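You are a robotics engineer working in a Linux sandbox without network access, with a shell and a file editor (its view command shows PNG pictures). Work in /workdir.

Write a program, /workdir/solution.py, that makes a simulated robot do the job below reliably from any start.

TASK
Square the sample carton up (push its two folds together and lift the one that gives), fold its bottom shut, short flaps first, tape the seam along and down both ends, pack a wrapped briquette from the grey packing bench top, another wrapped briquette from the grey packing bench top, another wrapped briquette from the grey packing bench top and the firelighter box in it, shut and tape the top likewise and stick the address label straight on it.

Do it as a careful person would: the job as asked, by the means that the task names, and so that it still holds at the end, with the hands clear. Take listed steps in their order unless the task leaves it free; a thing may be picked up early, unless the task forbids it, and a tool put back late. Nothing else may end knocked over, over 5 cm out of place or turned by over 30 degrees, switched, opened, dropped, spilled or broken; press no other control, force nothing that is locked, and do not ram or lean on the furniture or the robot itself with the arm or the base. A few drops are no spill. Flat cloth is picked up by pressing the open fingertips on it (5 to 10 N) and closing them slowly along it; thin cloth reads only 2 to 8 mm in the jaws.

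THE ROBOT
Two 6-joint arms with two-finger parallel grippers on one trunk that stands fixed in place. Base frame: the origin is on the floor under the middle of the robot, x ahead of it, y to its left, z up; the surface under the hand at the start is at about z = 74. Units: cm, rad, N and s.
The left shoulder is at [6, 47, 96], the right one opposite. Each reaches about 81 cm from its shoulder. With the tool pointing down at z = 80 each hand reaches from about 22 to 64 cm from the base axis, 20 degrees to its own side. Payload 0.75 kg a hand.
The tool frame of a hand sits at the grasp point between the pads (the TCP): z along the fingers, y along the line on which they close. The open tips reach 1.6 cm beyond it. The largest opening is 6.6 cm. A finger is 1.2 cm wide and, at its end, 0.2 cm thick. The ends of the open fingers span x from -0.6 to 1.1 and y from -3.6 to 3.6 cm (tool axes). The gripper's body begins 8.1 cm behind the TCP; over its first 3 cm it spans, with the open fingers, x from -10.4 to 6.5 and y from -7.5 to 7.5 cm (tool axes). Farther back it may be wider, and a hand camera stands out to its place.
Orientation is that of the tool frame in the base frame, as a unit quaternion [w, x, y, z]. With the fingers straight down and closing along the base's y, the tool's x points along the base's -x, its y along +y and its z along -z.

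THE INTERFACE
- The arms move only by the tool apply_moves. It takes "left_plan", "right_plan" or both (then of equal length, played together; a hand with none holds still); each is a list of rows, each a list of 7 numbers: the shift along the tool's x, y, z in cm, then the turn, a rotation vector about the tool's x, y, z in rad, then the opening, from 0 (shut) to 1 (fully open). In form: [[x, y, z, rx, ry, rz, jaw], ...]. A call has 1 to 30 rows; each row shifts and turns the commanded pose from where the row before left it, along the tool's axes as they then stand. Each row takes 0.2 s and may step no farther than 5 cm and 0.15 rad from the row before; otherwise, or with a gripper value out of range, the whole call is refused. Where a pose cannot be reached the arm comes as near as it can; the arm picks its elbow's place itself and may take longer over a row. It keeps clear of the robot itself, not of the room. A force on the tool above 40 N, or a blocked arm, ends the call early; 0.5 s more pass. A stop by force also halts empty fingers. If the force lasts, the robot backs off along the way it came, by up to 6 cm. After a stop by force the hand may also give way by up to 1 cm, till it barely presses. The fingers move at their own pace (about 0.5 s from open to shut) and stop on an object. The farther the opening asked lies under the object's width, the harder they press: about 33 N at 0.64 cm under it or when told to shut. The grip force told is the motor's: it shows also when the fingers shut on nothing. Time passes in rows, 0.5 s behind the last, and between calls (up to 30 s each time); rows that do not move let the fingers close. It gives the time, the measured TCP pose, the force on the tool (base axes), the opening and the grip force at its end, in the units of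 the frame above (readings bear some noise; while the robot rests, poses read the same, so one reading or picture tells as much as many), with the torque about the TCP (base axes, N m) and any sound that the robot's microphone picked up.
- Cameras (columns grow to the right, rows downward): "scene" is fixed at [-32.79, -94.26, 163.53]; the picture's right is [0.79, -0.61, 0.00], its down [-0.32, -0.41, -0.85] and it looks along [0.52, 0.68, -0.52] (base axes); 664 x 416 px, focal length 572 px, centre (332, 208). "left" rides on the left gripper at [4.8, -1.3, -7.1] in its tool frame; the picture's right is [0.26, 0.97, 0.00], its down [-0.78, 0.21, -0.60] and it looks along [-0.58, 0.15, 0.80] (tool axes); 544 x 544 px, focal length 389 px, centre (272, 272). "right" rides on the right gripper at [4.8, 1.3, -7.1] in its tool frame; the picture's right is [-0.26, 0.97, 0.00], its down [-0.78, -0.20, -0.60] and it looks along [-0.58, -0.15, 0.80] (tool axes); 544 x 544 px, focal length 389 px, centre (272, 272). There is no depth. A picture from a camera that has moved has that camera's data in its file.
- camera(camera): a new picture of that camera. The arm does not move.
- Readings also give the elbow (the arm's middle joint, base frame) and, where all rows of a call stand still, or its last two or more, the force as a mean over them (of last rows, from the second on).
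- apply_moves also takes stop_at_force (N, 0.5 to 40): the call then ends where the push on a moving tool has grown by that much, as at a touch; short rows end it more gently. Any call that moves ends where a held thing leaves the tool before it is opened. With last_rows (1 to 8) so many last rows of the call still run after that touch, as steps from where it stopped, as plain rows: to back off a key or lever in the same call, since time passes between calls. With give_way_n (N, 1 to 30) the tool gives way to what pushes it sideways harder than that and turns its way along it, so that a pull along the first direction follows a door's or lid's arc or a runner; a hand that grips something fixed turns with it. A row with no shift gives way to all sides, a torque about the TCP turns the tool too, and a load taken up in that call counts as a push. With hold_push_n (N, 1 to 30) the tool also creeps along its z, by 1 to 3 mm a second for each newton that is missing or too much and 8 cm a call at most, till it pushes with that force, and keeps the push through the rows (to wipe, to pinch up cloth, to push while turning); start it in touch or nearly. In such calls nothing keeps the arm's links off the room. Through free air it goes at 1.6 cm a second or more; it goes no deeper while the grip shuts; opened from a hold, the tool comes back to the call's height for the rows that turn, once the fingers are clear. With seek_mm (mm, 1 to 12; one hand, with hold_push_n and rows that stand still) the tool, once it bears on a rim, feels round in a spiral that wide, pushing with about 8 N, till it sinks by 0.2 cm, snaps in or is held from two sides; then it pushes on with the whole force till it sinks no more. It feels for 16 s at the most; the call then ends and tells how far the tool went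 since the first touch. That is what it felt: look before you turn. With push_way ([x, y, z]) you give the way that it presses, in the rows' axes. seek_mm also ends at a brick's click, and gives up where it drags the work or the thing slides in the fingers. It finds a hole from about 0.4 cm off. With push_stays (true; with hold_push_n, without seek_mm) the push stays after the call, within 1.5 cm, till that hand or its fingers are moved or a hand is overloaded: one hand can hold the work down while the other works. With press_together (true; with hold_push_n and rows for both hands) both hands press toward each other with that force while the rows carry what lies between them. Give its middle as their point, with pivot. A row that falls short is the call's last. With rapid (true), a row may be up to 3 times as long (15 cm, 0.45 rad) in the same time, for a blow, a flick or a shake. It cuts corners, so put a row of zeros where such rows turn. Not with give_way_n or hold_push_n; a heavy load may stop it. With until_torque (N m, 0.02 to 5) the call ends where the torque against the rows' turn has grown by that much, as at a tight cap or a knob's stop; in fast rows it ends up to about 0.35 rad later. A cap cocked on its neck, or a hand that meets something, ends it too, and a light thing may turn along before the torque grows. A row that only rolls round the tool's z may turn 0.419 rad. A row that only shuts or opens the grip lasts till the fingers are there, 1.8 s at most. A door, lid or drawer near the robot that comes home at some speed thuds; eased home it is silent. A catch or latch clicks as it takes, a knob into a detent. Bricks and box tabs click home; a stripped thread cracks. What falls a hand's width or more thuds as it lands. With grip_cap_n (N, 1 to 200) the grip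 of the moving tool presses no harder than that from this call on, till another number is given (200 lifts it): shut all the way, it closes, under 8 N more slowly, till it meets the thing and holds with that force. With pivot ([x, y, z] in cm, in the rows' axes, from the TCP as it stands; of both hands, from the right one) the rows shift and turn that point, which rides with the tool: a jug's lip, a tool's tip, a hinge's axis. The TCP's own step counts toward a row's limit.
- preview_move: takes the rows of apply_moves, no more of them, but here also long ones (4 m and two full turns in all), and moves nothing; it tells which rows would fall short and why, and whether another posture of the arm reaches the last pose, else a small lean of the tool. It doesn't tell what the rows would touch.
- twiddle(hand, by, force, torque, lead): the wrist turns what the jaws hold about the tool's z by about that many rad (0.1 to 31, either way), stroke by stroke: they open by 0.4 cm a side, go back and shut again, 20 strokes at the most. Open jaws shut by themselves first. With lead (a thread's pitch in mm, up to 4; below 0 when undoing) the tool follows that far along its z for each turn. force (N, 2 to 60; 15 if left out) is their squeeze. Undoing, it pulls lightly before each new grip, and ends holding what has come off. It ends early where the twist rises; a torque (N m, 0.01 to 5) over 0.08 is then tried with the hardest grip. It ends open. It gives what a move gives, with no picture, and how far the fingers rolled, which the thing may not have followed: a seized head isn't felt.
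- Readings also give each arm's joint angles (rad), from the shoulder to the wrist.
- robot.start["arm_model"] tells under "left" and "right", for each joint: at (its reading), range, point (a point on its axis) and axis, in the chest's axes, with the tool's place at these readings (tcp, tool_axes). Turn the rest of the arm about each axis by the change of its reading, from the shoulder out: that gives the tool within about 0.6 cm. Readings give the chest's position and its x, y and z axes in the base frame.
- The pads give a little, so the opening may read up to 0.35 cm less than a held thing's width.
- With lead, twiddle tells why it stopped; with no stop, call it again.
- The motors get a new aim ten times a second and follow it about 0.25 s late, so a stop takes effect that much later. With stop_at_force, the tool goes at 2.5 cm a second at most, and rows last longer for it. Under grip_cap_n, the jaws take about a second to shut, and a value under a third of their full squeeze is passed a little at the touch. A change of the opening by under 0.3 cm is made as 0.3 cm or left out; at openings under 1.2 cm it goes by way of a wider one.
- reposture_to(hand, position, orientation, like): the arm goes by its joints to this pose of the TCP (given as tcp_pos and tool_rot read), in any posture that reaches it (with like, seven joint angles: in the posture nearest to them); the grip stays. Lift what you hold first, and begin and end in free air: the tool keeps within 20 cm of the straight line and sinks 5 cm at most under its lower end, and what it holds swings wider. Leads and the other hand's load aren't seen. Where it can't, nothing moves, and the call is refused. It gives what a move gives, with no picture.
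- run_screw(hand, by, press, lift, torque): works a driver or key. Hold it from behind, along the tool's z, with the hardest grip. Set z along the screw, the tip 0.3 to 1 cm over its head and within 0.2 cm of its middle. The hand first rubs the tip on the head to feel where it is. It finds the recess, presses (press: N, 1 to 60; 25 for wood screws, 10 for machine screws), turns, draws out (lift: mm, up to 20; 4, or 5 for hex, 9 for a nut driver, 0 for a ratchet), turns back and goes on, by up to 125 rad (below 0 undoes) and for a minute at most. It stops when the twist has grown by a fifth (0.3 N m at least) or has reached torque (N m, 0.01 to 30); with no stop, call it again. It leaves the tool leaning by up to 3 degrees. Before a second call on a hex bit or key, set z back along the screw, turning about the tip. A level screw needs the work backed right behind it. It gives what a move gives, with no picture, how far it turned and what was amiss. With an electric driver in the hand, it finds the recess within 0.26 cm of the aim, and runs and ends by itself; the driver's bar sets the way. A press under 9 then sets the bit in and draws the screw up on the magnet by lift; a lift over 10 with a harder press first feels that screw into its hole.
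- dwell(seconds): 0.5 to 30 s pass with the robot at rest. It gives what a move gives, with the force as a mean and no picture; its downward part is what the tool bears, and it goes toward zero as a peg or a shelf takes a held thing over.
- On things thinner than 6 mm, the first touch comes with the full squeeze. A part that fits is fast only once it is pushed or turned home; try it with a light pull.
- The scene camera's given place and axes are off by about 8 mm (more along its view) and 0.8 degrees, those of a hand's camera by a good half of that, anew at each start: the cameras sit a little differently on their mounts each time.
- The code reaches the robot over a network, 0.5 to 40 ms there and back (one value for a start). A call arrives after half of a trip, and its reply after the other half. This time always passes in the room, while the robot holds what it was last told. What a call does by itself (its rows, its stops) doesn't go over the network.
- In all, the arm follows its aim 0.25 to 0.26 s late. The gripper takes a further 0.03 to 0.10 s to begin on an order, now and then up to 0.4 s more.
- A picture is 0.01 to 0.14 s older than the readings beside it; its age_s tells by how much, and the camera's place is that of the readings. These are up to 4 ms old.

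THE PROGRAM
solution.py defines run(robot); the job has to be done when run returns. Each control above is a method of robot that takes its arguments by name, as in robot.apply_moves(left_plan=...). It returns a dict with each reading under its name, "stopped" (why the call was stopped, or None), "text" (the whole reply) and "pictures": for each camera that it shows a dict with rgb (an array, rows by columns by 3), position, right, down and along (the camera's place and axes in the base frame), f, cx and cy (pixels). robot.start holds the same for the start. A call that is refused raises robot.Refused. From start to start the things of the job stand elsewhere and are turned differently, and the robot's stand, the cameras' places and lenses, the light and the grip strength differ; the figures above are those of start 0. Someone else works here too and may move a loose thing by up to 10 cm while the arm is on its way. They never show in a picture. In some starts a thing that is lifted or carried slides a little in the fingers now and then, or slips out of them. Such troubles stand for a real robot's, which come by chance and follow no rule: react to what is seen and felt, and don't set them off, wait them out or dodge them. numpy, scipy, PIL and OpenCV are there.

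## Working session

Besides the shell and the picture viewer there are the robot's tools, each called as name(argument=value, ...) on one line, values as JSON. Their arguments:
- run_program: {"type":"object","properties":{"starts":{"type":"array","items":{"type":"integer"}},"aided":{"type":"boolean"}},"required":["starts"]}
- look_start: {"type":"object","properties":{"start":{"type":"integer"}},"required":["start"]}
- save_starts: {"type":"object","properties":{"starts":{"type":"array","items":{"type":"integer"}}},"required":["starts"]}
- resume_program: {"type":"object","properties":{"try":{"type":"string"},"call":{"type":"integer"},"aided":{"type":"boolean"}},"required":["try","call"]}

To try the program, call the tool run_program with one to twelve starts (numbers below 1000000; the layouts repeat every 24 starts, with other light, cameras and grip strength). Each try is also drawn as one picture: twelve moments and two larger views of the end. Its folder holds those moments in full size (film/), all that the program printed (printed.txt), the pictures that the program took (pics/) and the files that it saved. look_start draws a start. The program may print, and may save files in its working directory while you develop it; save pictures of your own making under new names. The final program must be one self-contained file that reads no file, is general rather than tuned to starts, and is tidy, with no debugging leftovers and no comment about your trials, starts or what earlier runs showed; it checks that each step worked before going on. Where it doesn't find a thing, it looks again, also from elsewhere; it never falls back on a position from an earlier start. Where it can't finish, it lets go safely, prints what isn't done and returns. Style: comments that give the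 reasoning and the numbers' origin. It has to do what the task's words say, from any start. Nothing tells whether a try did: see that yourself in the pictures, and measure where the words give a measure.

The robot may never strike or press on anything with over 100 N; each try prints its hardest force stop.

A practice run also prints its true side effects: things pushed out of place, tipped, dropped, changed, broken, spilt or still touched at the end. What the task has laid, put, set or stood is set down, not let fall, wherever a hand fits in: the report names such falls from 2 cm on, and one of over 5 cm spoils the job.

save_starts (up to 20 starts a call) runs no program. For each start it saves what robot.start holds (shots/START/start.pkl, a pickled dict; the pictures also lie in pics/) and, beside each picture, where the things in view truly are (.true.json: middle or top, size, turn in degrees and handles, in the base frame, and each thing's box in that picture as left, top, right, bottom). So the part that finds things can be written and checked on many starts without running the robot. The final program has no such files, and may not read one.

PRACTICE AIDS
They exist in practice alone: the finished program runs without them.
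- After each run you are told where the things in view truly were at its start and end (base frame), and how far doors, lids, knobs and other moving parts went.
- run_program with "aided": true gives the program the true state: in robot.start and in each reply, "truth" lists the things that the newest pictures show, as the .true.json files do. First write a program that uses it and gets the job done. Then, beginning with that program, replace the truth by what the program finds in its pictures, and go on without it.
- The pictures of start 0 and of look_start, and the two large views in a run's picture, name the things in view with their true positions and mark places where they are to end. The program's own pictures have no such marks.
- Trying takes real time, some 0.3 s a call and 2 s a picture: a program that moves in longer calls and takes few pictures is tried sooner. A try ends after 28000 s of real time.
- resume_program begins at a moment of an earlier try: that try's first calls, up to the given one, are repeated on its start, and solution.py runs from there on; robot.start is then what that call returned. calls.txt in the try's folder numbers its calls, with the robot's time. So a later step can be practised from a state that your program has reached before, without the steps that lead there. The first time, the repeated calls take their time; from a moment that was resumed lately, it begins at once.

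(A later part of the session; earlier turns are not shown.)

```bash
cd /workdir && cat src2/c_bot.py src2/d_things.py src2/i_hand.py
```

```text
# ----------------------------------------------------------------------------------------------
# Both arms: checked moves among the known things
# ----------------------------------------------------------------------------------------------

# The robot's own plate (front edge and top triangulated from hand pictures), the arms' feet on
# it, and the camera pole.
PLATE = 17.7
ROBOT_BODY = [block(Pose(), (-30, -62, 70), (PLATE, 62, 83.6)),
              block(Pose(), (-2, 39, 83), (14, 55, 93)), block(Pose(), (-2, -55, 83), (14, -39, 93)),
              block(Pose(), (1, 42, 93), (11, 52, 101)), block(Pose(), (1, -52, 93), (11, -42, 101)),
              block(Pose(), (-30, -8, 83), (-6, 8, 170))]


class Mover:
    def __init__(self, robot):
        self.robot, self.reply = robot, robot.start
        self.arms = {hand: Arm(hand) for hand in HANDS}
        self.world = {"bench": [block(Pose(), (0, -150, 0), (150, 150, BENCH))], "robot": ROBOT_BODY}
        self.heard = ""  # the sounds of the last move
        self.random = np.random.default_rng(0)

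    # -- readings

    def joints(self, hand):
        return np.delete(np.array(self.reply[hand + "_joint angles"], float), 2)

    def where(self, hand):
        return self.arms[hand].tool(self.joints(hand))

    def aim(self, hand):
        return self.arms[hand].tool()

    def opening(self, hand):
        return self.reply[hand + "_finger_gap"]

    # -- commands

    def settle(self, hand, q=None, push=np.zeros(6)):
        """Send the arm to q (or where it is) by an absolute command, so that its aim is known."""
        arm = self.arms[hand]
        q = self.joints(hand) if q is None else q
        command = q - arm.sag(q, push)
        pose = arm.tool(command, true=False)
        x, y, z, w = Rotation.from_matrix(pose.R).as_quat()
        self.reply = self.robot.reposture_to(hand=hand, position=pose.p.tolist(),
                                             orientation=[w, x, y, z],
                                             like=np.insert(command, 2, 0).tolist())
        arm.q, arm.push, arm.sent, arm.trend = q, push, pose, np.zeros(6)

    def play(self, paths, rest=0):
        """Run {hand: (joint rows, gaps, pushes)} and then `rest` still rows."""
        first, count = 0, max(len(path[0]) for path in paths.values()) + rest
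        self.heard = ""
        while first < count:
            plans = {}
            for hand, (Q, gaps, pushes) in paths.items():
                arm, rows = self.arms[hand], []
                for i in np.minimum(np.arange(first, min(first + 30, count)), len(Q) - 1):
                    arm.trend = np.clip(arm.trend + (Q[i] - arm.q) / .003, -1, 1)
                    arm.q, arm.gap, arm.push = Q[i], float(gaps[i]), pushes[i]
                    command = arm.q - arm.sag(arm.q, arm.push) + DEAD_BAND * arm.trend
                    pose = arm.tool(command, true=False)
                    row, arm.sent = arm.sent.inv() @ pose, pose
                    rows.append([*row.p.tolist(), *rotvec(row.R).tolist(), arm.gap / OPEN])
                plans[hand + "_plan"] = rows
            self.reply = self.robot.apply_moves(**plans)
            self.heard += str(self.reply.get("heard", ""))
            if self.reply["stopped"]:
                for hand, arm in self.arms.items():  # a stop makes both aim where they stand
                    arm.q, arm.push = self.joints(hand), np.zeros(6)
                    arm.sent = arm.tool(arm.q - arm.sag(arm.q), true=False)
                raise Trouble(self.reply["stopped"])
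            # The robot gives up on a row that rolls a nearly straight wrist. Going there by the
            # joints gets past it.
            short = [re.search(r"\d+", str(note)) for key, note in self.reply.items()
                     if "out of reach" in key]
            first += int(short[0].group()) + 1 if short else 30
            for hand, (Q, _, pushes) in paths.items() if short else ():
                i = min(first, len(Q)) - 1
                self.settle(hand, Q[i], pushes[i])

    def aims(self, hand, way):
        """A way may be a pose, an aim or a list of them; a gap holds till the next is given."""
        gap, full = self.arms[hand].gap, []
        for point in way if isinstance(way, list) else [way]:
            point = copy.copy(point) if isinstance(point, Aim) else Aim(point)
            gap = point.gap = gap if point.gap is None else point.gap
            full.append(point)
        return full

    def go(self, step=2.0, turn=0.1, rest=0, **ways):
        """Move in straight lines through the given aims, `step` cm and `turn` rad a row."""
        for hand, way in ways.items():
            ways[hand] = self.aims(hand, self.aim(hand)) + self.aims(hand, way)
            ways[hand][0].push = self.arms[hand].push
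        paths, cuts = {}, 1
        for hand, (P, R, gaps, pushes) in interpolate(ways, step, turn).items():
            Q = self.arms[hand].solve(P, R, self.arms[hand].q[3])
            if joint_room(Q[1:]) < -0.2 or np.any((Q[1:] > JOINT_HIGH) | (Q[1:] < JOINT_LOW)):
                raise Trouble(f"the {hand} arm cannot reach along its way")
            paths[hand] = Q, gaps, pushes
            cuts = np.maximum(cuts, np.ceil(np.abs(np.diff(Q, axis=0)).max(1) / .2))
        times = np.r_[0, np.cumsum(cuts)]  # no joint is to turn by more than 0.2 rad in a row
        self.play({hand: [interp1d(times, column, axis=0)(np.arange(1, times[-1] + 1))
                          for column in path] for hand, path in paths.items()}, rest)

    def grip(self, hand, gap):
        arm = self.arms[hand]
        self.play({hand: ([arm.q], [gap], [arm.push])}, rest=3)
        return self.opening(hand)

    def lag(self, hand):
        return self.aim(hand).p - self.where(hand).p

    def needed_force(self, hand, most):
        """The force that the hand should be told to exert, to make good most of its lag."""
        arm = self.arms[hand]
        give = [arm.tool(arm.q + arm.sag(arm.q) - arm.sag(arm.q, np.r_[newton, 0, 0, 0])).p - arm.tool().p
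                for newton in (X, Y, Z)]
        # 0.15 cm/N is added, so that friction does not call for much force where the arm is stiff.
        force = arm.push[:3] + .8 * np.linalg.solve(give + .15 * np.eye(3), self.lag(hand))
        return force * most / max(norm(force), most)

    # -- planning

    def hull(self, hand, Q=None, gaps=None):
        arm = self.arms[hand]
        gaps = self.opening(hand) if gaps is None or len(arm.load) else gaps
        return arm.spheres(arm.q if Q is None else Q, gaps)

    def clearance(self, hull, other=None, touch=(), poke=(), ignore=()):
        """For each row, the room round an arm.

        Fingers and load may meet the things in `touch`, the fingertips alone those in `poke`.
        """
        centres, radii = hull
        room, n = np.full(len(centres), 99.0), np.arange(len(radii))
        for name, boxes in self.world.items():
            if name not in ignore:
                part = ((n >= FINGERS) & (n < ARM) if name in touch else
                        (n != 0) & (n != len(FINGER)) if name in poke else n)
                room = np.minimum(room, (box_distance(centres[:, part], boxes) - radii[part]).min(1))
        if other is not None:
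            apart = norm(centres[:, :, None] - other[0][:, None]) - radii[:, None] - other[1]
            room = np.minimum(room, apart.min((1, 2)) - 1)  # the robot keeps about 1 cm itself
        return room

    def rate(self, ways, beat=-99.0, **kinds):
        """Least room (cm) along ways that are played together, and the joint angles along them.

        A joint's room counts as 1 cm for each 0.05 rad. Of equally good postures the one nearer
        to the present one wins. Ways that cannot `beat` a given room are not looked at in full.
        """
        rows = interpolate({hand: self.aims(hand, way) for hand, way in ways.items()}, 2.5, .2)
        room, paths = 99.0, {}
        for hand, (P, R, *_) in rows.items():
            arm = self.arms[hand]
            both = [arm.solve(P, R, flip=flip) for flip in (1, -1)]
            paths[hand] = max(both, key=lambda Q: min(joint_room(Q), .2) - .003 * norm(Q[0] - arm.q))
            room = min(room, 20 * joint_room(paths[hand]), wrist_room(paths[hand]))
        other = None
        for hand, Q in paths.items():
            if room > beat:
                hull = self.hull(hand, Q, rows[hand][2])
                room, other = min(room, self.clearance(hull, other, **kinds).min()), hull
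        return room, paths

    def roomiest(self, options, make, enough=1.5, need=0.0, **kinds):
        """The first option whose ways, make(*option), have enough room, or else the roomiest.

        Gives the room and the option, which is None if none has what is needed.
        """
        most, best = need, None
        for option in options:
            room = self.rate(make(*option), beat=most, **kinds)[0]
            if room > most:
                most, best = room, option
            if room >= enough:
                break
        return most, best

    def choose(self, what, *args, **kinds):
        best = self.roomiest(*args, **kinds)[1]
        if best is None:
            raise Trouble(f"there is no room to {what}")
        return best

    def plan(self, what, options, make, *limits, **kinds):
        return make(*self.choose(what, options, make, *limits, **kinds))

    @contextlib.contextmanager
    def keeping_out(self, *boxes):
        self.world["kept free"] = list(boxes)
        try:
            yield
        finally:
            del self.world["kept free"]

    def choose_pair(self, what, options, make, enough=1.5, need=0.0, **kinds):
        """An option for each hand's way, make(hand, *option), such that the two go together."""
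        options = list(options)
        good = [sorted(options, key=lambda o: -min(enough, self.rate({hand: make(hand, *o)}, need,
                                                                     **kinds)[0]))[:5]
                for hand in HANDS]
        pair = self.choose(what, itertools.product(*good),
                           lambda *two: {hand: make(hand, *o) for hand, o in zip(HANDS, two)},
                           enough, need, **kinds)
        return dict(zip(HANDS, pair))

    def route(self, hand, goal, gap, margin):
        """Postures from here to the goal, joined by clear straight lines in joint space."""
        start, other = self.arms[hand].q, self.hull(OTHER[hand])
        ends = np.array([start, goal])
        tight = self.clearance(self.hull(hand, ends, gap), other) - .15

        def clear(a, b):
            Q = np.linspace(a, b, int(norm((b - a) * vec(55, 55, 45, 18, 25, 14)) / 2) + 2)
            # The robot is given poses, so it cannot be told to roll a straight wrist.
            if np.abs(Q[:, 4]).min() < .15 and abs(b[3] - a[3]) > abs(b[4] - a[4]) + .05:
                return False
            # Near its ends a route need only be as clear as they are.
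            need = np.minimum(margin, (tight + 4 * norm(Q[:, None] - ends)).min(1))
            return bool((self.clearance(self.hull(hand, Q, gap), other) >= need).all())

        if clear(start, goal):
            return [start, goal]
        trees = [[start]], [[goal]]  # each entry is a route from that tree's root
        for n in range(500):
            # Detours begin small and lean upward (shoulder back), where the free air is.
            spread = min(1, .15 + n / 100)
            via = start + self.random.uniform() * (goal - start)
            via += spread * self.random.normal((0, -.4, -.2, 0, 0, 0), (.4, .35, .4, .8, .7, .8))
            via = np.clip(via, JOINT_LOW + vec(1.2, .5, .5, .1, .1, .1), JOINT_HIGH - .1)
            joined = []
            for tree in trees:
                for branch in sorted(tree, key=lambda b: norm(b[-1] - via) + .2 * len(b))[:2]:
                    if clear(branch[-1], via):
                        tree.append(branch + [via])
                        joined.append(branch)
                        break
            if len(joined) == 2:
                points, k = joined[0] + [via] + joined[1][::-1], 1
                while k < len(points) - 1:
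                    if clear(points[k - 1], points[k + 1]):
                        del points[k]
                    else:
                        k += 1
                return points
        raise Trouble(f"the {hand} arm finds no clear way")

    def travel(self, hand, goal, gap=None):
        """Go through free air to a posture, easing in and out so that the arm does not swing."""
        arm = self.arms[hand]
        gap = arm.gap if gap is None else gap
        margin = 4.5 if len(arm.load) else 2.5  # a load may have turned in the fingers
        points, rows = self.route(hand, goal, max(gap, self.opening(hand)), margin), []
            P, R = arm.chain(np.linspace(a, b, 21))[:2]
            turn = Rotation.from_matrix(R[:-1].transpose(0, 2, 1) @ R[1:]).magnitude().max()
            n = max(20 * norm(np.diff(P, axis=0)).max() / 4, 20 * turn / .125,
                    np.abs(b - a).max() / .15)  # within a row's 5 cm and 0.15 rad
            steps = np.r_[.4, np.ones(math.ceil(max(n - .8, 0))), .4]
            rows += [a + (b - a) * t for t in np.cumsum(steps) / steps.sum()]
        self.play({hand: (rows, [gap] * len(rows), np.zeros((len(rows), 6)))})
        if np.abs(self.joints(hand) - goal).max() > .05:
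            self.settle(hand, goal)

    def retreat(self, hand):
        """Draw a hand straight out of a tight place, the way that gains most room."""
        here, other = self.aim(hand), self.hull(OTHER[hand])
        if self.clearance(self.hull(hand), other)[0] < 1:
            def gain(shift):
                path = self.arms[hand].solve(here.p + np.outer((.2, .5, 1), shift),
                                             np.array([here.R] * 3), self.arms[hand].q[3])
                room = self.clearance(self.hull(hand, path), other)
                return np.minimum(room, 2).sum() + min(0, 200 * joint_room(path))

            ways = [-here.z, Z, Z - here.z] + [Z + heading(b) for b in range(0, 360, 60)]
            self.go(**{hand: here + max(5 * unit(ways), key=gain)})

    def park(self, hand):
        self.retreat(hand)
        self.travel(hand, vec(.25, -.3, 1.75, 0, 1.65, 0))  # high up, before its own shoulder

    def begin(self, ways):
        """Bring the hands to the first poses of their ways. An idle hand makes way."""
        paths = self.rate(ways, beat=99)[1]

        def room(hand):
            path = paths[hand] if len(ways) == 1 else paths[hand][0]
            return self.clearance(self.hull(hand, path), self.hull(OTHER[hand]), ignore=self.world).min()

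        for n, hand in enumerate(sorted(ways, key=room, reverse=True)):
            if n == 0 and room(hand) < 4 and not self.arms[OTHER[hand]].push.any():
                self.park(OTHER[hand])
            self.retreat(hand)
            self.travel(hand, paths[hand][0], self.aims(hand, ways[hand])[0].gap)

    def follow(self, ways, **how):
        self.begin(ways)
        self.go(**{hand: way[1:] for hand, way in ways.items()}, **how)

    def wait(self, seconds):
        self.reply = self.robot.dwell(seconds=seconds)


# ----------------------------------------------------------------------------------------------
# The things of the job. Their sizes were measured in calibrated hand pictures.
# ----------------------------------------------------------------------------------------------

LENGTH, WIDTH, BOARD = 22.0, 15.0, 0.3  # the carton's inside, and its card
LONG_HINGE, SHORT_HINGE = 5.1, 4.7  # from the middle of the walls to the flaps' creases
LID = 5.25  # and to the outside of the shut flaps
FLAP = 7.55
BOTTOM, TOP = -1, 1


class Carton:
    """x runs along the seams, z toward the top, from the middle. Walls 0 and 2 are the long ones.

    As the flat carton lies, wall 0 is on the bench and x points to the left fold.
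    """

    def __init__(self, pose, skew):
        self.pose, self.skew = pose, skew  # skew: degrees between the walls at the two folds
        self.flaps = {end: np.zeros(4) for end in (BOTTOM, TOP)}  # degrees inward

    def wall(self, i):
        """The frame in the middle of a wall's inner face (y inward), and its half sizes."""
        a, b = LENGTH / 2 * X, WIDTH / 2 * heading(180 - self.skew)
        middle, along = ((-b, a), (a, b), (b, -a), (-a, -b))[i]
        frame = self.pose @ Pose(middle, axes(Z, x=along))
        return frame, norm(along), SHORT_HINGE if i % 2 else LONG_HINGE

    def flap(self, end, i, degrees=None):
        """The frame on a flap's crease: z out along the flap, y to its inner side."""
        frame, _, hinge = self.wall(i)
        a = self.flaps[end][i] if degrees is None else degrees
        return frame @ Pose(end * hinge * Z, axes((0, sin(a), end * cos(a)), x=end * X))

    def panels(self):
        boxes = []
        for i in range(4):
            frame, half, hinge = self.wall(i)
            boxes.append(block(frame, (-half, -BOARD, -hinge), (half, 0, hinge)))
            boxes += [block(self.flap(end, i), (BOARD - half, -BOARD, 0), (half - BOARD, 0, FLAP))
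                      for end in (BOTTOM, TOP)]
        return boxes

    def points(self):
        grid = vec(*itertools.product(np.linspace(-1, 1, 5), [0], (-1, 0, 1)))
        return np.vstack([frame @ (half * grid) for frame, half in self.panels()])

    def at(self, pose):
        other = copy.deepcopy(self)
        other.pose = pose
        return other

    def moved(self, shift, degrees):
        return self.at(Pose(self.pose.p + shift, about(Z, degrees) @ self.pose.R))

    def skewed(self, skew):
        """Lying on a wall, its middle rises with the skew."""
        other = self.at(self.pose + (not self.up) * WIDTH / 2 * (sin(skew) - sin(self.skew)) * Z)
        other.skew = skew
        return other

    @property
    def up(self):
        """The end that is uppermost, or 0 while the carton lies on a wall."""
        return round(self.pose.z[2])

    @property
    def lid(self):
        """The upright frame in the middle of the upper end's seam, once that is shut."""
        return Pose(self.pose.p + LID * Z, axes(Z, x=self.pose.x))


# ----------------------------------------------------------------------------------------------
# Picking things up and setting them down
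# ----------------------------------------------------------------------------------------------

def holds(degrees, along, roll, gap):
    """Aims on a briquette or the box, both ways round: leaning along it, off its middle, rolled."""
    return [Aim(Pose(R=about(X, roll)) @ Pose((side * along, 0, .7), lean(side * X, degrees)), gap)
            for side in (1, -1)]


def all_holds(name, leans, rolls):
    """Where the fully open jaws have no room, 1.4 cm more than the thing's width must do."""
    return [hold for gap in (OPEN, KINDS[name].width + 1.4) for roll in rolls for grasp in leans
            for hold in holds(*grasp, roll, gap)]


def twisted(hold, degrees):
    return Aim(hold.pose @ Pose(R=about(Z, degrees)), hold.gap)


def grasp_way(pose, hold):
    return [Aim(pose @ hold.pose + up * Z, hold.gap) for up in (7, 0)]


class Handler(Looker):
    def __init__(self, robot):
        super().__init__(robot)
        self.held = {}  # for each hand that holds a thing: its name, the hold, where it came from

    def burden(self, hand, name=None, hold=None):
        """Count a thing in with a hand's hull, or with no name take it off."""
        spheres = np.zeros((0, 4)) if name is None else KINDS[name].spheres
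        centres = (hold.pose if hold else Pose()).inv() @ spheres[:, :3]
        self.arms[hand].load = np.column_stack([centres, spheres[:, 3]])

    def fits(self, hand, name, pose, hold):
        """Whether the hand has room to take a thing at this pose, or to let go of it."""
        ways = {hand: grasp_way(pose, hold)}
        return self.rate(ways, .4, ignore=(name,), poke=("bench",))[0] > .4

    def check_hold(self, hand):
        name = self.held[hand][0]
        if abs(self.opening(hand) - KINDS[name].width) > .7:
            raise Trouble(f"the {name} is not in the hand")

    def pick(self, hand, name, hold):
        kind, pose = KINDS[name], self.things[name]
        self.begin({hand: grasp_way(pose, hold)})
        self.wait(.5)
        now, share = kind.refine([self.shoot(hand)], pose.p, bearing(pose.x))
        if share < .3 or norm(now.p - pose.p) > 1.5:
            raise Trouble(f"the {name} is no longer where it was")
        self.go(step=1.5, rest=2, **{hand: now @ hold.pose})
        self.held[hand] = name, hold, now
        self.grip(hand, 0)
        self.check_hold(hand)
        self.note(name, None)
        self.burden(hand, name, hold)
        self.go(step=1, **{hand: now @ hold.pose + 7 * Z})
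        self.check_hold(hand)

    def let_go(self, hand, spare):
        """Open by just so much, lest a finger push the thing or its neighbours."""
        name = self.held.pop(hand)[0]
        self.burden(hand)
        self.grip(hand, min(KINDS[name].width + spare, OPEN))

    def put(self, hand, pose):
        name, hold, _ = self.held[hand]
        self.follow({hand: grasp_way(pose + .1 * Z, Aim(hold.pose))}, step=1.2, rest=2)
        self.check_hold(hand)
        self.let_go(hand, 1.4)
        self.note(name, pose)
        self.go(**{hand: self.aim(hand) + 7 * Z})

    def places(self, name, near, keep_out):
        """Free places for a thing, the nearest first, well inside the bench since it may roll."""
        free = self.usable & (MAP[..., 0] > self.front + 2.5) & away_from(self.boxes(name) + keep_out, 4.6)
        cells = MAP[::3, ::3][(free & (MAP[..., 0] > self.front + 6))[::3, ::3]]
        for p in cells[np.argsort(norm(cells - near * vec(1, 1, 0)))]:
            for degrees in (-30, 0, -60, 30):
                ends = np.int32((p + np.outer((-1, 1), 4 * heading(degrees)) - MAP[0, 0]) / CELL + .5)
                if (ends[:, :2] < free.shape).all() and free[ends[:, 0], ends[:, 1]].all():
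                    yield flat(p, degrees, KINDS[name].z)

    def shift(self, name, hands, places):
        """Move a thing to the first of the places at which one of the hands can set it down."""
        options = all_holds(name, ((0, 0), (15, 0), (30, 0), (15, -3), (15, 3)), (0, 10, -10, 20, -20))
        grasps = [(hand, hold) for hand in hands for hold in itertools.islice(
            (hold for hold in options if self.fits(hand, name, self.things[name], hold)), 6)]
        for place in places if grasps else ():
            for (hand, hold), pose in itertools.product(grasps, (place, place @ Pose(R=about(Z, 180)))):
                if norm((pose.p - self.arms[hand].shoulder)[:2]) < 58 and self.fits(hand, name, pose, hold):
                    self.pick(hand, name, hold)
                    return self.put(hand, pose)
        raise Trouble(f"there is no room to move the {name}")

    def nearer_hand(self, name):
        return "left" if name in self.things and self.things[name].p[1] > 0 else "right"

    def recover(self):
        """After trouble: stop pressing, put back what is held, and get the hands clear."""
        for hand in HANDS:
            self.settle(hand)
        for hand, (name, hold, origin) in list(self.held.items()):
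            try:
                self.check_hold(hand)
            except Trouble:  # it will be looked for under the hand
                self.let_go(hand, OPEN)
                self.note(name, flat((self.where(hand) @ hold.pose.inv()).p, bearing(origin.x), origin.p[2]))
            else:
                self.put(hand, origin)
        for hand in HANDS:
            self.retreat(hand)
```

```bash
cd /workdir && cat src2/b_arm.py src2/z_dev.py exp/dv.py sim.py simall m
```

```text
# ----------------------------------------------------------------------------------------------
# One arm: kinematics, joint errors and a hull of spheres
# ----------------------------------------------------------------------------------------------

# Link lengths, the elbow's offset angle and the joint ranges are those of
# robot.start["arm_model"]. Its third joint is fixed, which leaves six.
UPPER_ARM, FOREARM, HAND, ELBOW_OFFSET = 30.585, 30.0, 19.97, 0.1959
JOINT_LOW = vec(-3.054, -1.815, 0.035, -3.054, -1.832, -3.054)
JOINT_HIGH = vec(3.054, 1.2217, 3.106, 3.054, 2.199, 3.054)
OPEN = 6.6  # widest opening of the jaws

# The servos stop short by a dead band and sag under the arm's weight. Both were fitted to the
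# difference between commanded and read joint angles in free air, and are added to each command.
DEAD_BAND = np.radians([0.12, 0.53, 0.42, 0.18, 0.18, 0.15])
SAG_PER_NM = np.radians([0, 0.15, 0.13, 0.5, 0.3, 0])
# Under a push they give way like springs (fitted to the torque readings). A hand presses with a
# chosen force, and stays in place, when its command lies that much beyond what it touches.
GIVE_PER_NM = np.radians([0.8, 0.2, 0.25, 0.9, 0.45, 5.0])

# Spheres (x, y, z, radius) round the gripper in the tool frame, measured in pictures that one
# hand took of the other. A finger's y counts outward from its pad.
FINGER = vec((.25, .1, 1.15, .5), (.2, .5, -.3, .9), (.9, 1.2, -2.3, 1), (-.8, 1.2, -2.3, 1),
             (1.8, 1.55, -4.5, 1.2), (-1.7, 1.55, -4.5, 1.2))
BODY = vec(*[(0, y, -8.4, 1.8) for y in (-6.2, -3.7, -1.2, 1.2, 3.7, 6.2)],  # rail
           *[(x, y, z, 1.9) for x, z in ((-10, -11), (-7.6, -11.9)) for y in (-.8, .8)],  # mount
           (-5, 0, -12, 1.6), (-1.2, 0, -11.3, 3), (0, 0, -15.5, 3.8), (0, 0, -20, 3.6))  # motors
TOOL_IN_WRIST = np.column_stack([-Z, Y, X])


def spin(axis, angles):
    """Rotations about a coordinate axis (0, 1 or 2), one for each angle."""
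    i, j = (axis + 1) % 3, (axis + 2) % 3
    R = np.zeros((len(angles), 3, 3))
    R[:, axis, axis] = 1
    R[:, i, i] = R[:, j, j] = np.cos(angles)
    R[:, j, i] = np.sin(angles)
    R[:, i, j] = -R[:, j, i]
    return R


class Arm:
    """Joint angles are always the motors' readings; poses are true ones, as far as calibrated."""

    def __init__(self, hand):
        self.hand = hand
        self.side = 1.0 if hand == "left" else -1.0
        self.sign = vec(-self.side, 1, 1, -self.side, 1, -self.side)  # the left arm is mirrored
        self.shoulder = vec(6, 47 * self.side, 96)
        self.offset = np.zeros(6)  # true joint angles less the readings
        self.shift = np.zeros(3)  # true place of the shoulder less the given one
        self.mount = self.camera = None  # the camera's given and true pose in the tool frame
        self.cast = np.zeros(2)  # how warm and how red the grey bench looks to that camera
        self.q = None  # where the arm was last sent
        self.gap = OPEN  # the opening last asked for
        self.load = np.zeros((0, 4))  # spheres round what the hand holds, in the tool frame
        self.push = np.zeros(6)  # the force (N) and torque (N cm) it was last told to exert
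        self.sent = None  # the pose the robot has as its command
        self.trend = np.zeros(6)  # each joint's last direction, for the dead band

    def chain(self, Q, true=True):
        """TCP, tool axes, joint centres (shoulder, elbow, wrist) and joint axes for rows of Q."""
        a = (np.atleast_2d(Q) + self.offset * true) * self.sign
        shoulder = np.tile(self.shoulder + self.shift * true, (len(a), 1))
        waist = spin(2, a[:, 0])
        elbow = shoulder + UPPER_ARM * (waist @ spin(1, a[:, 1] + ELBOW_OFFSET))[:, :, 2]
        fore = waist @ spin(1, a[:, 1] + a[:, 2] - np.pi / 2) @ spin(0, a[:, 3])
        wrist = elbow + FOREARM * fore[:, :, 0]
        R = fore @ spin(1, a[:, 4]) @ spin(0, a[:, 5]) @ TOOL_IN_WRIST
        joint_axes = np.stack([waist[:, :, 2], waist[:, :, 1], waist[:, :, 1], fore[:, :, 0],
                               fore[:, :, 1], R[:, :, 2]], 1) * self.sign[:, None]
        return wrist + HAND * R[:, :, 2], R, (shoulder, elbow, wrist), joint_axes

    def tool(self, q=None, true=True):
        p, R = self.chain(self.q if q is None else q, true)[:2]
        return Pose(p[0], R[0])

    def sag(self, q, push=np.zeros(6)):
        """How far each joint gives under a push and the links' weights (kg, of a ViperX 300)."""
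        p, R, centres, joint_axes = self.chain(q, False)
        (s, e, w), z = [c[0] for c in centres], R[0, :, 2]
        joints, torque = np.array([s, s, e, w, w, w]), np.zeros(6)
        links = ((.79, s + .68 * (e - s)), (.32, e + .35 * (w - e)), (.41, e + .84 * (w - e)),
                 (.115, w + 4.7 * z), (.6, w + 11 * z))
        for n, (mass, centre) in enumerate(links, 2):
            torque[:n] += mass * .0981 * np.cross(centre - joints[:n], joint_axes[0, :n])[:, 2]
        pushing = ((np.cross(p - joints, push[:3]) + push[3:]) * joint_axes[0]).sum(1) / 100
        return SAG_PER_NM * torque - GIVE_PER_NM * pushing

    def solve(self, P, R, roll=None, flip=1):
        """Joint angles along the tool places P and axes R, without a jump of the wrist.

        The forearm's roll goes on from `roll`, else `flip` picks one of the two wrist postures.
        Where the wrist is nearly straight the roll follows only in part: an exact answer
        would spin it round for the sake of a degree.
        """
        z = R[:, :, 2]
        for _ in range(2):
            w = P - HAND * z - self.shoulder - self.shift
            d = np.clip(norm(w), 1, UPPER_ARM + FOREARM - 1e-6)
            slope = np.arctan2(np.hypot(w[:, 0], w[:, 1]), w[:, 2])
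            upper = slope - np.arccos((UPPER_ARM**2 + d * d - FOREARM**2) / (2 * UPPER_ARM * d))
            lower = slope + np.arccos((FOREARM**2 + d * d - UPPER_ARM**2) / (2 * FOREARM * d))
            waist = np.arctan2(w[:, 1], w[:, 0])
            fore = spin(2, waist) @ spin(1, lower - np.pi / 2)
            M = fore.transpose(0, 2, 1) @ R @ TOOL_IN_WRIST.T
            exact = np.arctan2(flip * M[:, 1, 0], -flip * M[:, 2, 0])
            now = exact[0] if roll is None else (roll + self.offset[3]) * self.sign[3]
            rolls = np.zeros(len(P))
            for i, bent in enumerate(1 - M[:, 0, 0] ** 2):
                now += ((exact[i] - now + np.pi / 2) % np.pi - np.pi / 2) * min(1, bent / .12**2)
                rolls[i] = now
            pitch = np.arctan2(M[:, 1, 0] * np.sin(rolls) - M[:, 2, 0] * np.cos(rolls), M[:, 0, 0])
            wrist = spin(0, rolls) @ spin(1, pitch)
            z = (fore @ wrist)[:, :, 0]
        rest = wrist.transpose(0, 2, 1) @ M
        twist = np.unwrap(np.arctan2(rest[:, 2, 1] - rest[:, 1, 2], rest[:, 1, 1] + rest[:, 2, 2]))
        upper -= ELBOW_OFFSET
        angles = np.column_stack([waist, upper, lower - upper, rolls, pitch, twist])
        return angles * self.sign - self.offset

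    def spheres(self, Q, gap):
        """Centres (rows of Q, spheres, 3) and radii: the fingers, the body, the arm, the load."""
        p, R, (shoulder, elbow, wrist), _ = self.chain(Q)
        lens = vec((5.2, -1.4 * self.side, -8, 1.3))
        parts = np.vstack([FINGER, FINGER * vec(1, -1, 1, 1), BODY, lens, self.load])
        local = np.tile(parts[:, :3], (len(p), 1, 1))
        local[:, :FINGERS, 1] += np.reshape(gap, (-1, 1)) / 2 * np.sign(parts[:FINGERS, 1])
        centres = p[:, None] + local @ R.transpose(0, 2, 1)
        links = [elbow + t * (wrist - elbow) for t in (0, .2, .4, .55, .7, .85)]
        links += [shoulder + t * (elbow - shoulder) for t in (.6, .8)]
        n = len(parts) - len(self.load)
        return (np.concatenate([centres[:, :n], np.stack(links, 1), centres[:, n:]], 1),
                np.r_[parts[:n, 3], np.full(len(links), 3.4), parts[n:, 3]])


FINGERS = 2 * len(FINGER)  # so many of an arm's spheres are the fingers'
ARM = FINGERS + len(BODY) + 9  # and so many its own, before those of its load


def joint_room(Q):
    """Least angle left to a joint's end. The elbow's is 0.3 rad short of the stretched arm."""
    low = JOINT_LOW.copy()
    low[2] = ELBOW_OFFSET + 0.3
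    return np.minimum(Q - low, JOINT_HIGH - Q).min()


def wrist_room(Q):
    """A nearly straight wrist counts as little room (cm), a forearm that has to spin as none."""
    spinning = np.abs(np.diff(Q[:, 3])).max(initial=0)
    return min(0.6 + 5 * np.abs(Q[:, 4]).min(), 6 * (0.75 - spinning))


class Aim:
    """A point of a hand's way: its pose, its opening (None: as before) and the force it exerts."""

    def __init__(self, pose, gap=None, force=(0, 0, 0), at=(0, 0, 0)):
        self.pose, self.gap = pose, gap
        self.push = np.r_[force, np.cross(pose.R @ at, force)]


def interpolate(ways, step, turn):
    """Cut lists of aims, one for each hand and played together, into rows: P, R, gaps, pushes."""
    count = max(len(way) for way in ways.values())
    ways = {hand: way + way[-1:] * (count - len(way)) for hand, way in ways.items()}
    rows = {hand: [(a.pose.p, a.pose.R, a.gap, a.push)] for hand, (a, *_) in ways.items()}
    for k in range(1, count):
        legs = {hand: (b.pose.p - a.pose.p, rotvec(a.pose.R.T @ b.pose.R), b.push - a.push)
                for hand, way in ways.items() for a, b in [way[k - 1:k + 1]]}
        n = max(1, *(math.ceil(max(norm(d) / step, norm(v) / turn, norm(f[:3]) / 3))
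                     for d, v, f in legs.values()))
        for hand, (d, v, f) in legs.items():
            a, b = ways[hand][k - 1:k + 1]
            rows[hand] += [(a.pose.p + d * t, a.pose.R @ rot(v * t), b.gap, a.push + f * t)
                           for t in np.arange(1, n + 1) / n]
    return {hand: [np.array(column) for column in zip(*rows[hand])] for hand in ways}


# ---- development hooks (never part of the final file)
import pickle, time, copy
np.set_printoptions(precision=2, suppress=True, linewidth=170)
def plain(o):
    if isinstance(o,Pose): return ('Pose',o.p,o.R)
    if type(o).__name__ in globals() and hasattr(o,'__dict__') and type(o).__module__==Pose.__module__: return ('Obj',type(o).__name__,plain(o.__dict__))
    if isinstance(o,dict): return {k:plain(v) for k,v in o.items()}
    if isinstance(o,(list,tuple)): return type(o)(plain(v) for v in o)
    return copy.deepcopy(o)
def unplain(o):
    if isinstance(o,tuple) and len(o)==3 and isinstance(o[0],str):
        if o[0]=='Pose': return Pose(o[1],o[2])
        if o[0]=='Obj':
            x=object.__new__(globals()[o[1]]);x.__dict__.update(unplain(o[2]));return x
    if isinstance(o,dict): return {k:unplain(v) for k,v in o.items()}
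    if isinstance(o,(list,tuple)): return type(o)(unplain(v) for v in o)
    return o
class Spy:
    def __init__(s,robot):
        s._r=robot;s.start=robot.start;s.Refused=robot.Refused;s.n=0;s.log=[];s.pics=[];s.states={};s.job=None;s.truth={};s.verbose=True
        s.take(robot.start)
    def take(s,r):
        s.fresh={}
        for t in r.get('truth') or []: s.fresh.setdefault(t['name'].replace('sample carton ',''),t)
        s.truth.update(s.fresh)
    def __getattr__(s,name):
        def call(**kw):
            r=getattr(s._r,name)(**kw);s.n+=1;j=s.job
            s.states[s.n]=plain({k:v for k,v in j.__dict__.items() if k not in('robot','reply','views','shots')})
            if name=='camera':
                pic=dict(r['pictures'][kw['camera']]);s.take(r)
                pic.update(cam=kw['camera'],n=s.n,truth=r.get('truth'),read={k:v for k,v in j.reply.items() if k not in('pictures','truth','text','arm_model')});s.pics.append(pic)
            else:
                s.log.append((s.n,name,{k:v for k,v in r.items() if k not in('pictures','truth','text')}))
                extra={k:v for k,v in r.items() if not k.startswith(('left_','right_','chest')) and k not in('t','text','truth','pictures','stopped') and 'allow' not in k and 'stop' not in k}
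                for h in HANDS:
                    if h+'_plan' in kw and (s.verbose or r['stopped'] or extra):
                        a=j.arms[h];m=a.tool(np.delete(r[h+'_joint angles'],2));c=a.tool()
                        print(f'#{s.n} {h[0]}',c.p.round(1),'d',(m.p-c.p).round(1),'r%.1f'%np.degrees(norm(rotvec(m.R.T@c.R))),'F',np.round(r[h+'_ft_force']),'g',r[h+'_finger_gap'],(r['stopped'] or '')[:90],extra or '')
                if name=='reposture_to' and s.n>2: print(f'#{s.n} reposture',kw['hand'],np.array(j.reply[kw['hand']+'_joint angles'])-kw['like'])
            return r
        return call
def angles(j,*cams):
    s=j.robot;T={}
    for c in cams: s.camera(camera=c);T.update(s.fresh)
    if not cams: T=s.fresh
    s.last=T
    d={''.join(w[0] for w in k.split()[:2]):t['now'] for k,t in T.items() if 'now' in t}
    w=d.pop('bw',None);w=None if w is None else round(180-w,1);w=d.pop('lw',w);w=d.pop('rw',w)
    print('   #%d wall'%s.n,w,' '.join(f'{k}={v:.0f}' for k,v in sorted(d.items(),key=lambda kv:kv[0][::-1])),*[(t.get('centre',t.get('top')),t.get('yaw'),t.get('tilt')) for k,t in T.items() if k in('sample carton',)])
STATE=None
def run(robot):
    spy=Spy(robot);j=spy.job=globals().get('Job',Mover)(spy)
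    try:
        if STATE:
            spy.n=STATE[0];j.__dict__.update(unplain(STATE[1]))
            for a in j.arms.values(): a.__dict__.setdefault('push',np.zeros(6))
            if 'left_tcp_pos' not in j.reply: j.reply=spy.dwell(seconds=.5)
        main(j)
    finally: pickle.dump(dict(log=spy.log,pics=spy.pics,states=spy.states),open('log.pkl','wb'))
def usecal(j,st=18):
    C={18:(([.12,.1,-.3,.07,.72,2.3],[.14,.03,-.18]),([.39,.06,.18,-1.08,-.07,1.4],[.13,-.1,-.18]))}[st]
    for h,c in zip(HANDS,C): j.arms[h].offset=np.radians(c[0]);j.arms[h].shift=vec(*c[1])
NAMES=('front','left','back','right')
def truecarton(T,old=None):
    sk=[T[k]['now'] if k!='back wall' else 180-T[k]['now'] for k in('left wall','right wall','back wall') if k in T]
    C=Carton(Pose(),np.mean(sk) if sk else old.skew if old else 90);A=[];B=[];DA=[];DB=[]
    for i,k in enumerate(NAMES):
        f=C.wall(i)[0];w=T.get(k+' wall' if i else 'sample carton')
        if w: A.append(f.p-.15*f.y);B.append(w['centre'])
        if w and i: DA.append(-Z);DB.append(w['axis'])
        for e,n in((BOTTOM,'bottom'),(TOP,'top')):
            t=T.get(f'{k} {n} flap');C.flaps[e][i]=t['now'] if t else np.nan
            if t: g=C.flap(e,i);A+=[g.p-.15*f.y,g.p-.15*f.y+3.8*g.z];B+=[t['pivot'],t['centre']];DA.append(-g.x);DB.append(t['axis'])
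    A=np.array(A);B=np.array(B,float)
    R=Rotation.align_vectors(np.vstack([B-B.mean(0),5*np.array(DB)]),np.vstack([A-A.mean(0),5*np.array(DA)]))[0].as_matrix()
    C.pose=Pose(B.mean(0)-R@A.mean(0),R);return C
def why(j,ways,touch=(),ignore=(),poke=()):
    rows=interpolate({h:j.aims(h,w) for h,w in ways.items()},2.5,.2);H={};out='';paths=j.rate(ways,99)[1]
    for h,(P,R,g,_) in rows.items():
        Q=paths[h];low=JOINT_LOW.copy();low[2]=ELBOW_OFFSET+.3;m=np.minimum(Q-low,JOINT_HIGH-Q);k=np.unravel_index(m.argmin(),m.shape)
        out+=f' {h[0]}/{len(Q)}:'+(f' joint{k[1]} r{k[0]} {20*m.min():.1f};' if m.min()<.05 else '')+(f' wrist {wrist_room(Q):.1f};' if wrist_room(Q)<1 else '');c,r=H[h]=j.hull(h,Q,g)
        for n,b in j.world.items():
            if n in ignore: continue
            d=box_distance(c,b)-r
            if n in touch: d[:,:FINGERS]=99;d[:,FINGERS+len(BODY)+9:]=99
            if n in poke: d[:,[0,len(FINGER)]]=99
            k=np.unravel_index(d.argmin(),d.shape)
            if d.min()<1: out+=f' {n} r{k[0]} s{k[1]} {d.min():.1f};'
    if len(H)==2:
        (c,r),(c2,r2)=H['left'],H['right'];d=norm(c[:,:,None]-c2[:,None])-r[:,None]-r2-1;k=np.unravel_index(d.argmin(),d.shape)
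        if d.min()<1: out+=f' apart {[int(v) for v in k]} {d.min():.1f}'
    return out
def fl(v): return '['+' '.join('%.0f'%x for x in v)+']'
def f1(v): return '['+' '.join('%.1f'%x for x in v)+']'
class Job(Job):
    k=0;loud=1
    def shoot(s,hand):
        v=super().shoot(hand);s.robot.acc={**s.robot.__dict__.get('acc',{}),**s.robot.fresh};return v
    def choose(s,what,options,make,*a,**kw):
        options=list(options);kinds={k:v for k,v in kw.items() if k in('touch','poke','ignore')};quiet=what=='look' or GOODS[0] in kw.get('ignore',())
        try: o=super().choose(what,options,make,*a,**kw)
        except Trouble:
            if not quiet and options: o=max(options,key=lambda o:s.rate(make(*o),**kinds)[0]);print('  NO ROOM',what,[x for x in o if not isinstance(x,Aim)],why(s,make(*o),**kinds))
            raise
        r=0 if quiet else s.rate(make(*o),**kinds)[0]
        if not quiet and (s.loud>1 or s.loud and r<-.3): print('  ',what,[x for x in o if not isinstance(x,Aim)],'%.1f'%r,why(s,make(*o),**kinds))
        return o
    def see_carton(s):
        s.robot.acc={}
        try: return super().see_carton()
        finally:
            C=s.carton;t=''
            if any('flap' in k for k in s.robot.acc):
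                T=truecarton(s.robot.acc,C);t='err '+f1([*(C.pose.p-T.pose.p),bearing(C.pose.x)-bearing(T.pose.x)])+' true %.0f '%T.skew+fl(T.flaps[C.up or 1])+(' TILT %.2f'%T.pose.z[2] if .02<abs(T.pose.z[2])<.999 else '')
            if s.loud: print(f'  #{s.robot.n} carton',f1([*C.pose.p[:2],bearing(C.pose.x)]),'%.0f'%C.skew,fl(C.flaps[C.up or 1]),'sh %.2f'%LAST[0],t)
    def see(s,name,hand):
        super().see(name,hand);P=s.things[name];key={'tape gun':'red tape gun','label':'address label'}.get(name,name if 'box' in name else 'wrapped briquette')
        T=[t for t in (s.robot.pics[-1]['truth'] or []) if t['name']==key] if s.robot.pics else [];e=''
        if T: t=min(T,key=lambda t:norm(P.p-t['centre']));e='err '+f1([*(P.p-t.get('handles',[t['centre']])[0])[:2],(bearing(P.x)-t['yaw']+45)%90-45])
        if s.loud: print(f'  #{s.robot.n} {name}',f1([*P.p[:2],bearing(P.x)]),e)
LAST=[0]
_fc=fit_carton
def fit_carton(v,g):
    r=_fc(v,g);k=id(v[-1]);LAST[:]=[max(r[1],LAST[0]) if LAST[-1] is v[-1] else r[1],v[-1]];return r
_fg=fit_held_gun
def fit_held_gun(v,t,g):
    r=_fg(v,t,g);N=GUN_HOLD.pose.inv();print('   in hand',f1(r@GUN_ROLLER-N@GUN_ROLLER),f1(np.degrees(rotvec(r.R@N.R.T))));return r
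UPTO=99;VERB=()
def main(j):
    S=j.steps()
    while j.k<min(len(S),UPTO):
        s=j.robot;s.verbose=j.k in VERB;s.states[s.n]=plain({k:v for k,v in j.__dict__.items() if k not in('robot','reply')})
        if j.loud: print(f'== {j.k} {S[j.k][0]} @{s.n} t={j.reply["t"]}')
        if not j.attempt(*S[j.k]): print('GAVE UP');return
        j.k+=1
    for h in HANDS: j.park(h)
    print('END',j.robot.n,j.reply['t'])
def trace(j,lid,tag=''):
    s=j.robot;s.camera(camera='scene');T=s.fresh;o=f'#{s.n} {tag}'
    t=T.get('red tape gun')
    if t and 'left' in j.held:
        W=j.where('left');a,b=W.inv()@t['handles'][0],W.inv()@t['centre'];N=GUN_HOLD.pose.inv()
        R=Rotation.align_vectors([b-a],[N.R@vec(9.34,1.7,0)])[0].as_matrix();G=lid.inv()@W@Pose(a,R@N.R)
        o+=' roller '+f1(G@GUN_ROLLER-1.15*Z)+' tilt %.0f'%np.degrees(np.arctan2(-G.x[0],-G.x[2]))+' inh '+f1(np.degrees(rotvec(R)))
    if any('flap' in k for k in T):
        C=truecarton(T,j.carton);o+=' C '+f1([*(lid.inv()@C.lid.p),bearing(C.pose.x)-bearing(lid.x)])+fl(C.flaps[C.up or 1])
    print(o,'F',fl(np.array(j.reply['left_ft_force'])@lid.R),'g%.2f'%j.opening('left'),j.heard)
def traced(cls):
    class T(cls):
        def go(s,step=2.,turn=.1,rest=0,**w):
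            if s.k in TRACE and list(w)==['left'] and 'left' in s.held and s.arms['right'].push.any() and isinstance(w['left'],list):
                heard='';lid=s.carton.lid
                for a in w['left']:
                    super().go(step,turn,rest,left=[a]);heard+=s.heard;G=lid.inv()@a.pose@s.held['left'][1].pose.inv()
                    trace(s,lid,f1((G@GUN_ROLLER-1.15*Z)[::2])+fl((a.push[:3]@lid.R)[::2]))
                s.heard=heard
            else: super().go(step,turn,rest,**w)
    return T
TRACE=();Job=traced(Job)
# ideal-robot, ideal-perception dry run of the plans: sim.py START...
exec(open('/workdir/d2.py').read())
import os,time
def world(st):
    f=f'/workdir/tmp/w{st}.pkl'
    if not os.path.exists(f):
        V,T,B,F,x=calviews(62,st);r=Fake();r.start=load(62,st)['log'][-1][2];j=Job(r);j.arms={v.arm.hand:v.arm for v in V}
        j.note_carton(flat_carton(*x));j.front,j.usable,fx=find_room(V);j.world.update(fx)
        for n in KINDS: j.note(n,KINDS[n].find(V,j.free_cells(n)))
        pickle.dump((r.start,plain({k:v for k,v in j.__dict__.items() if k not in('robot','reply')})),open(f,'wb'))
    return pickle.load(open(f,'rb'))
class R:
    class Refused(Exception): pass
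    n=0;states={}
    def any(s,**kw):
        o=dict(s.start);o['stopped']=None;s.n+=1
        for h,a in j.arms.items():
            o[h+'_joint angles']=np.insert(a.q,2,0);o[h+'_finger_gap']=KINDS[j.held[h][0]].width if h in j.held else a.gap
            for row in kw.get(h+'_plan',[]): assert np.linalg.norm(row[:3])<=5 and np.linalg.norm(row[3:6])<=.15 and 0<=row[6]<=1,row
        return o
    apply_moves=dwell=reposture_to=any
class Ideal(Job):
    def shoot(s,hand): return type("V",(),dict(mask=lambda *a,**k:0))()
    def see(s,name,hand): p=s.things[name].p;s.look(hand,p,p+27*Z+8*unit(s.arms[hand].shoulder-p))
    def see_carton(s): return Looker.see_carton(s)
    def attempt(s,what,step,*a):
        t=time.time()
        try: step(*a)
        except Trouble as e: print('FAIL',what,e);return False
        if time.time()-t>8: print('   slow',what,round(time.time()-t))
        return True
    def drag(s,g): a=s.carton.pose;super().drag(g);b=s.carton.pose;print('   drag',fl([*a.p[:2],bearing(a.x)]),fl([*b.p[:2],bearing(b.x)]))
    def shift(s,n,*a): p=s.things[n].p;super().shift(n,*a);P=s.things[n];print('   shift',n[:5],fl(p[:2]),fl([*P.p[:2],bearing(P.x)]))
    def choose_spot(s): super().choose_spot();print('   spot',f1([*s.spot.p[:2],bearing(s.spot.x)]))
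fit_carton=lambda v,g:(g,1);fit_held_gun=lambda v,t,g:g;taped=lambda *a:True
Kind.refine=lambda s,v,p,d:(flat(p,d,s.z),1)
STUCK_LABEL.find=lambda *a:j.carton.lid@flat((0,3),0,0)
Ideal.loud=int(os.environ.get('L',0));UPTO=int(os.environ.get('U',99))
for st in sys.argv[1:]:
    print('#### start',st);r=R();r.start,S=world(int(st));j=Ideal(r);j.__dict__.update(unplain(S));j.k=1;main(j)
(./py sim.py 24 25 26 27 28 > tmp/o1 2>&1 &  ./py sim.py 30 31 33 39 44 > tmp/o2 2>&1; wait); cat tmp/o1 tmp/o2 | grep -Ev "\] \[30 (0|-1|-2) "
#!/bin/bash
cd /workdir; python3 mk.py exp/dv.py exp/o.py "$@"
```

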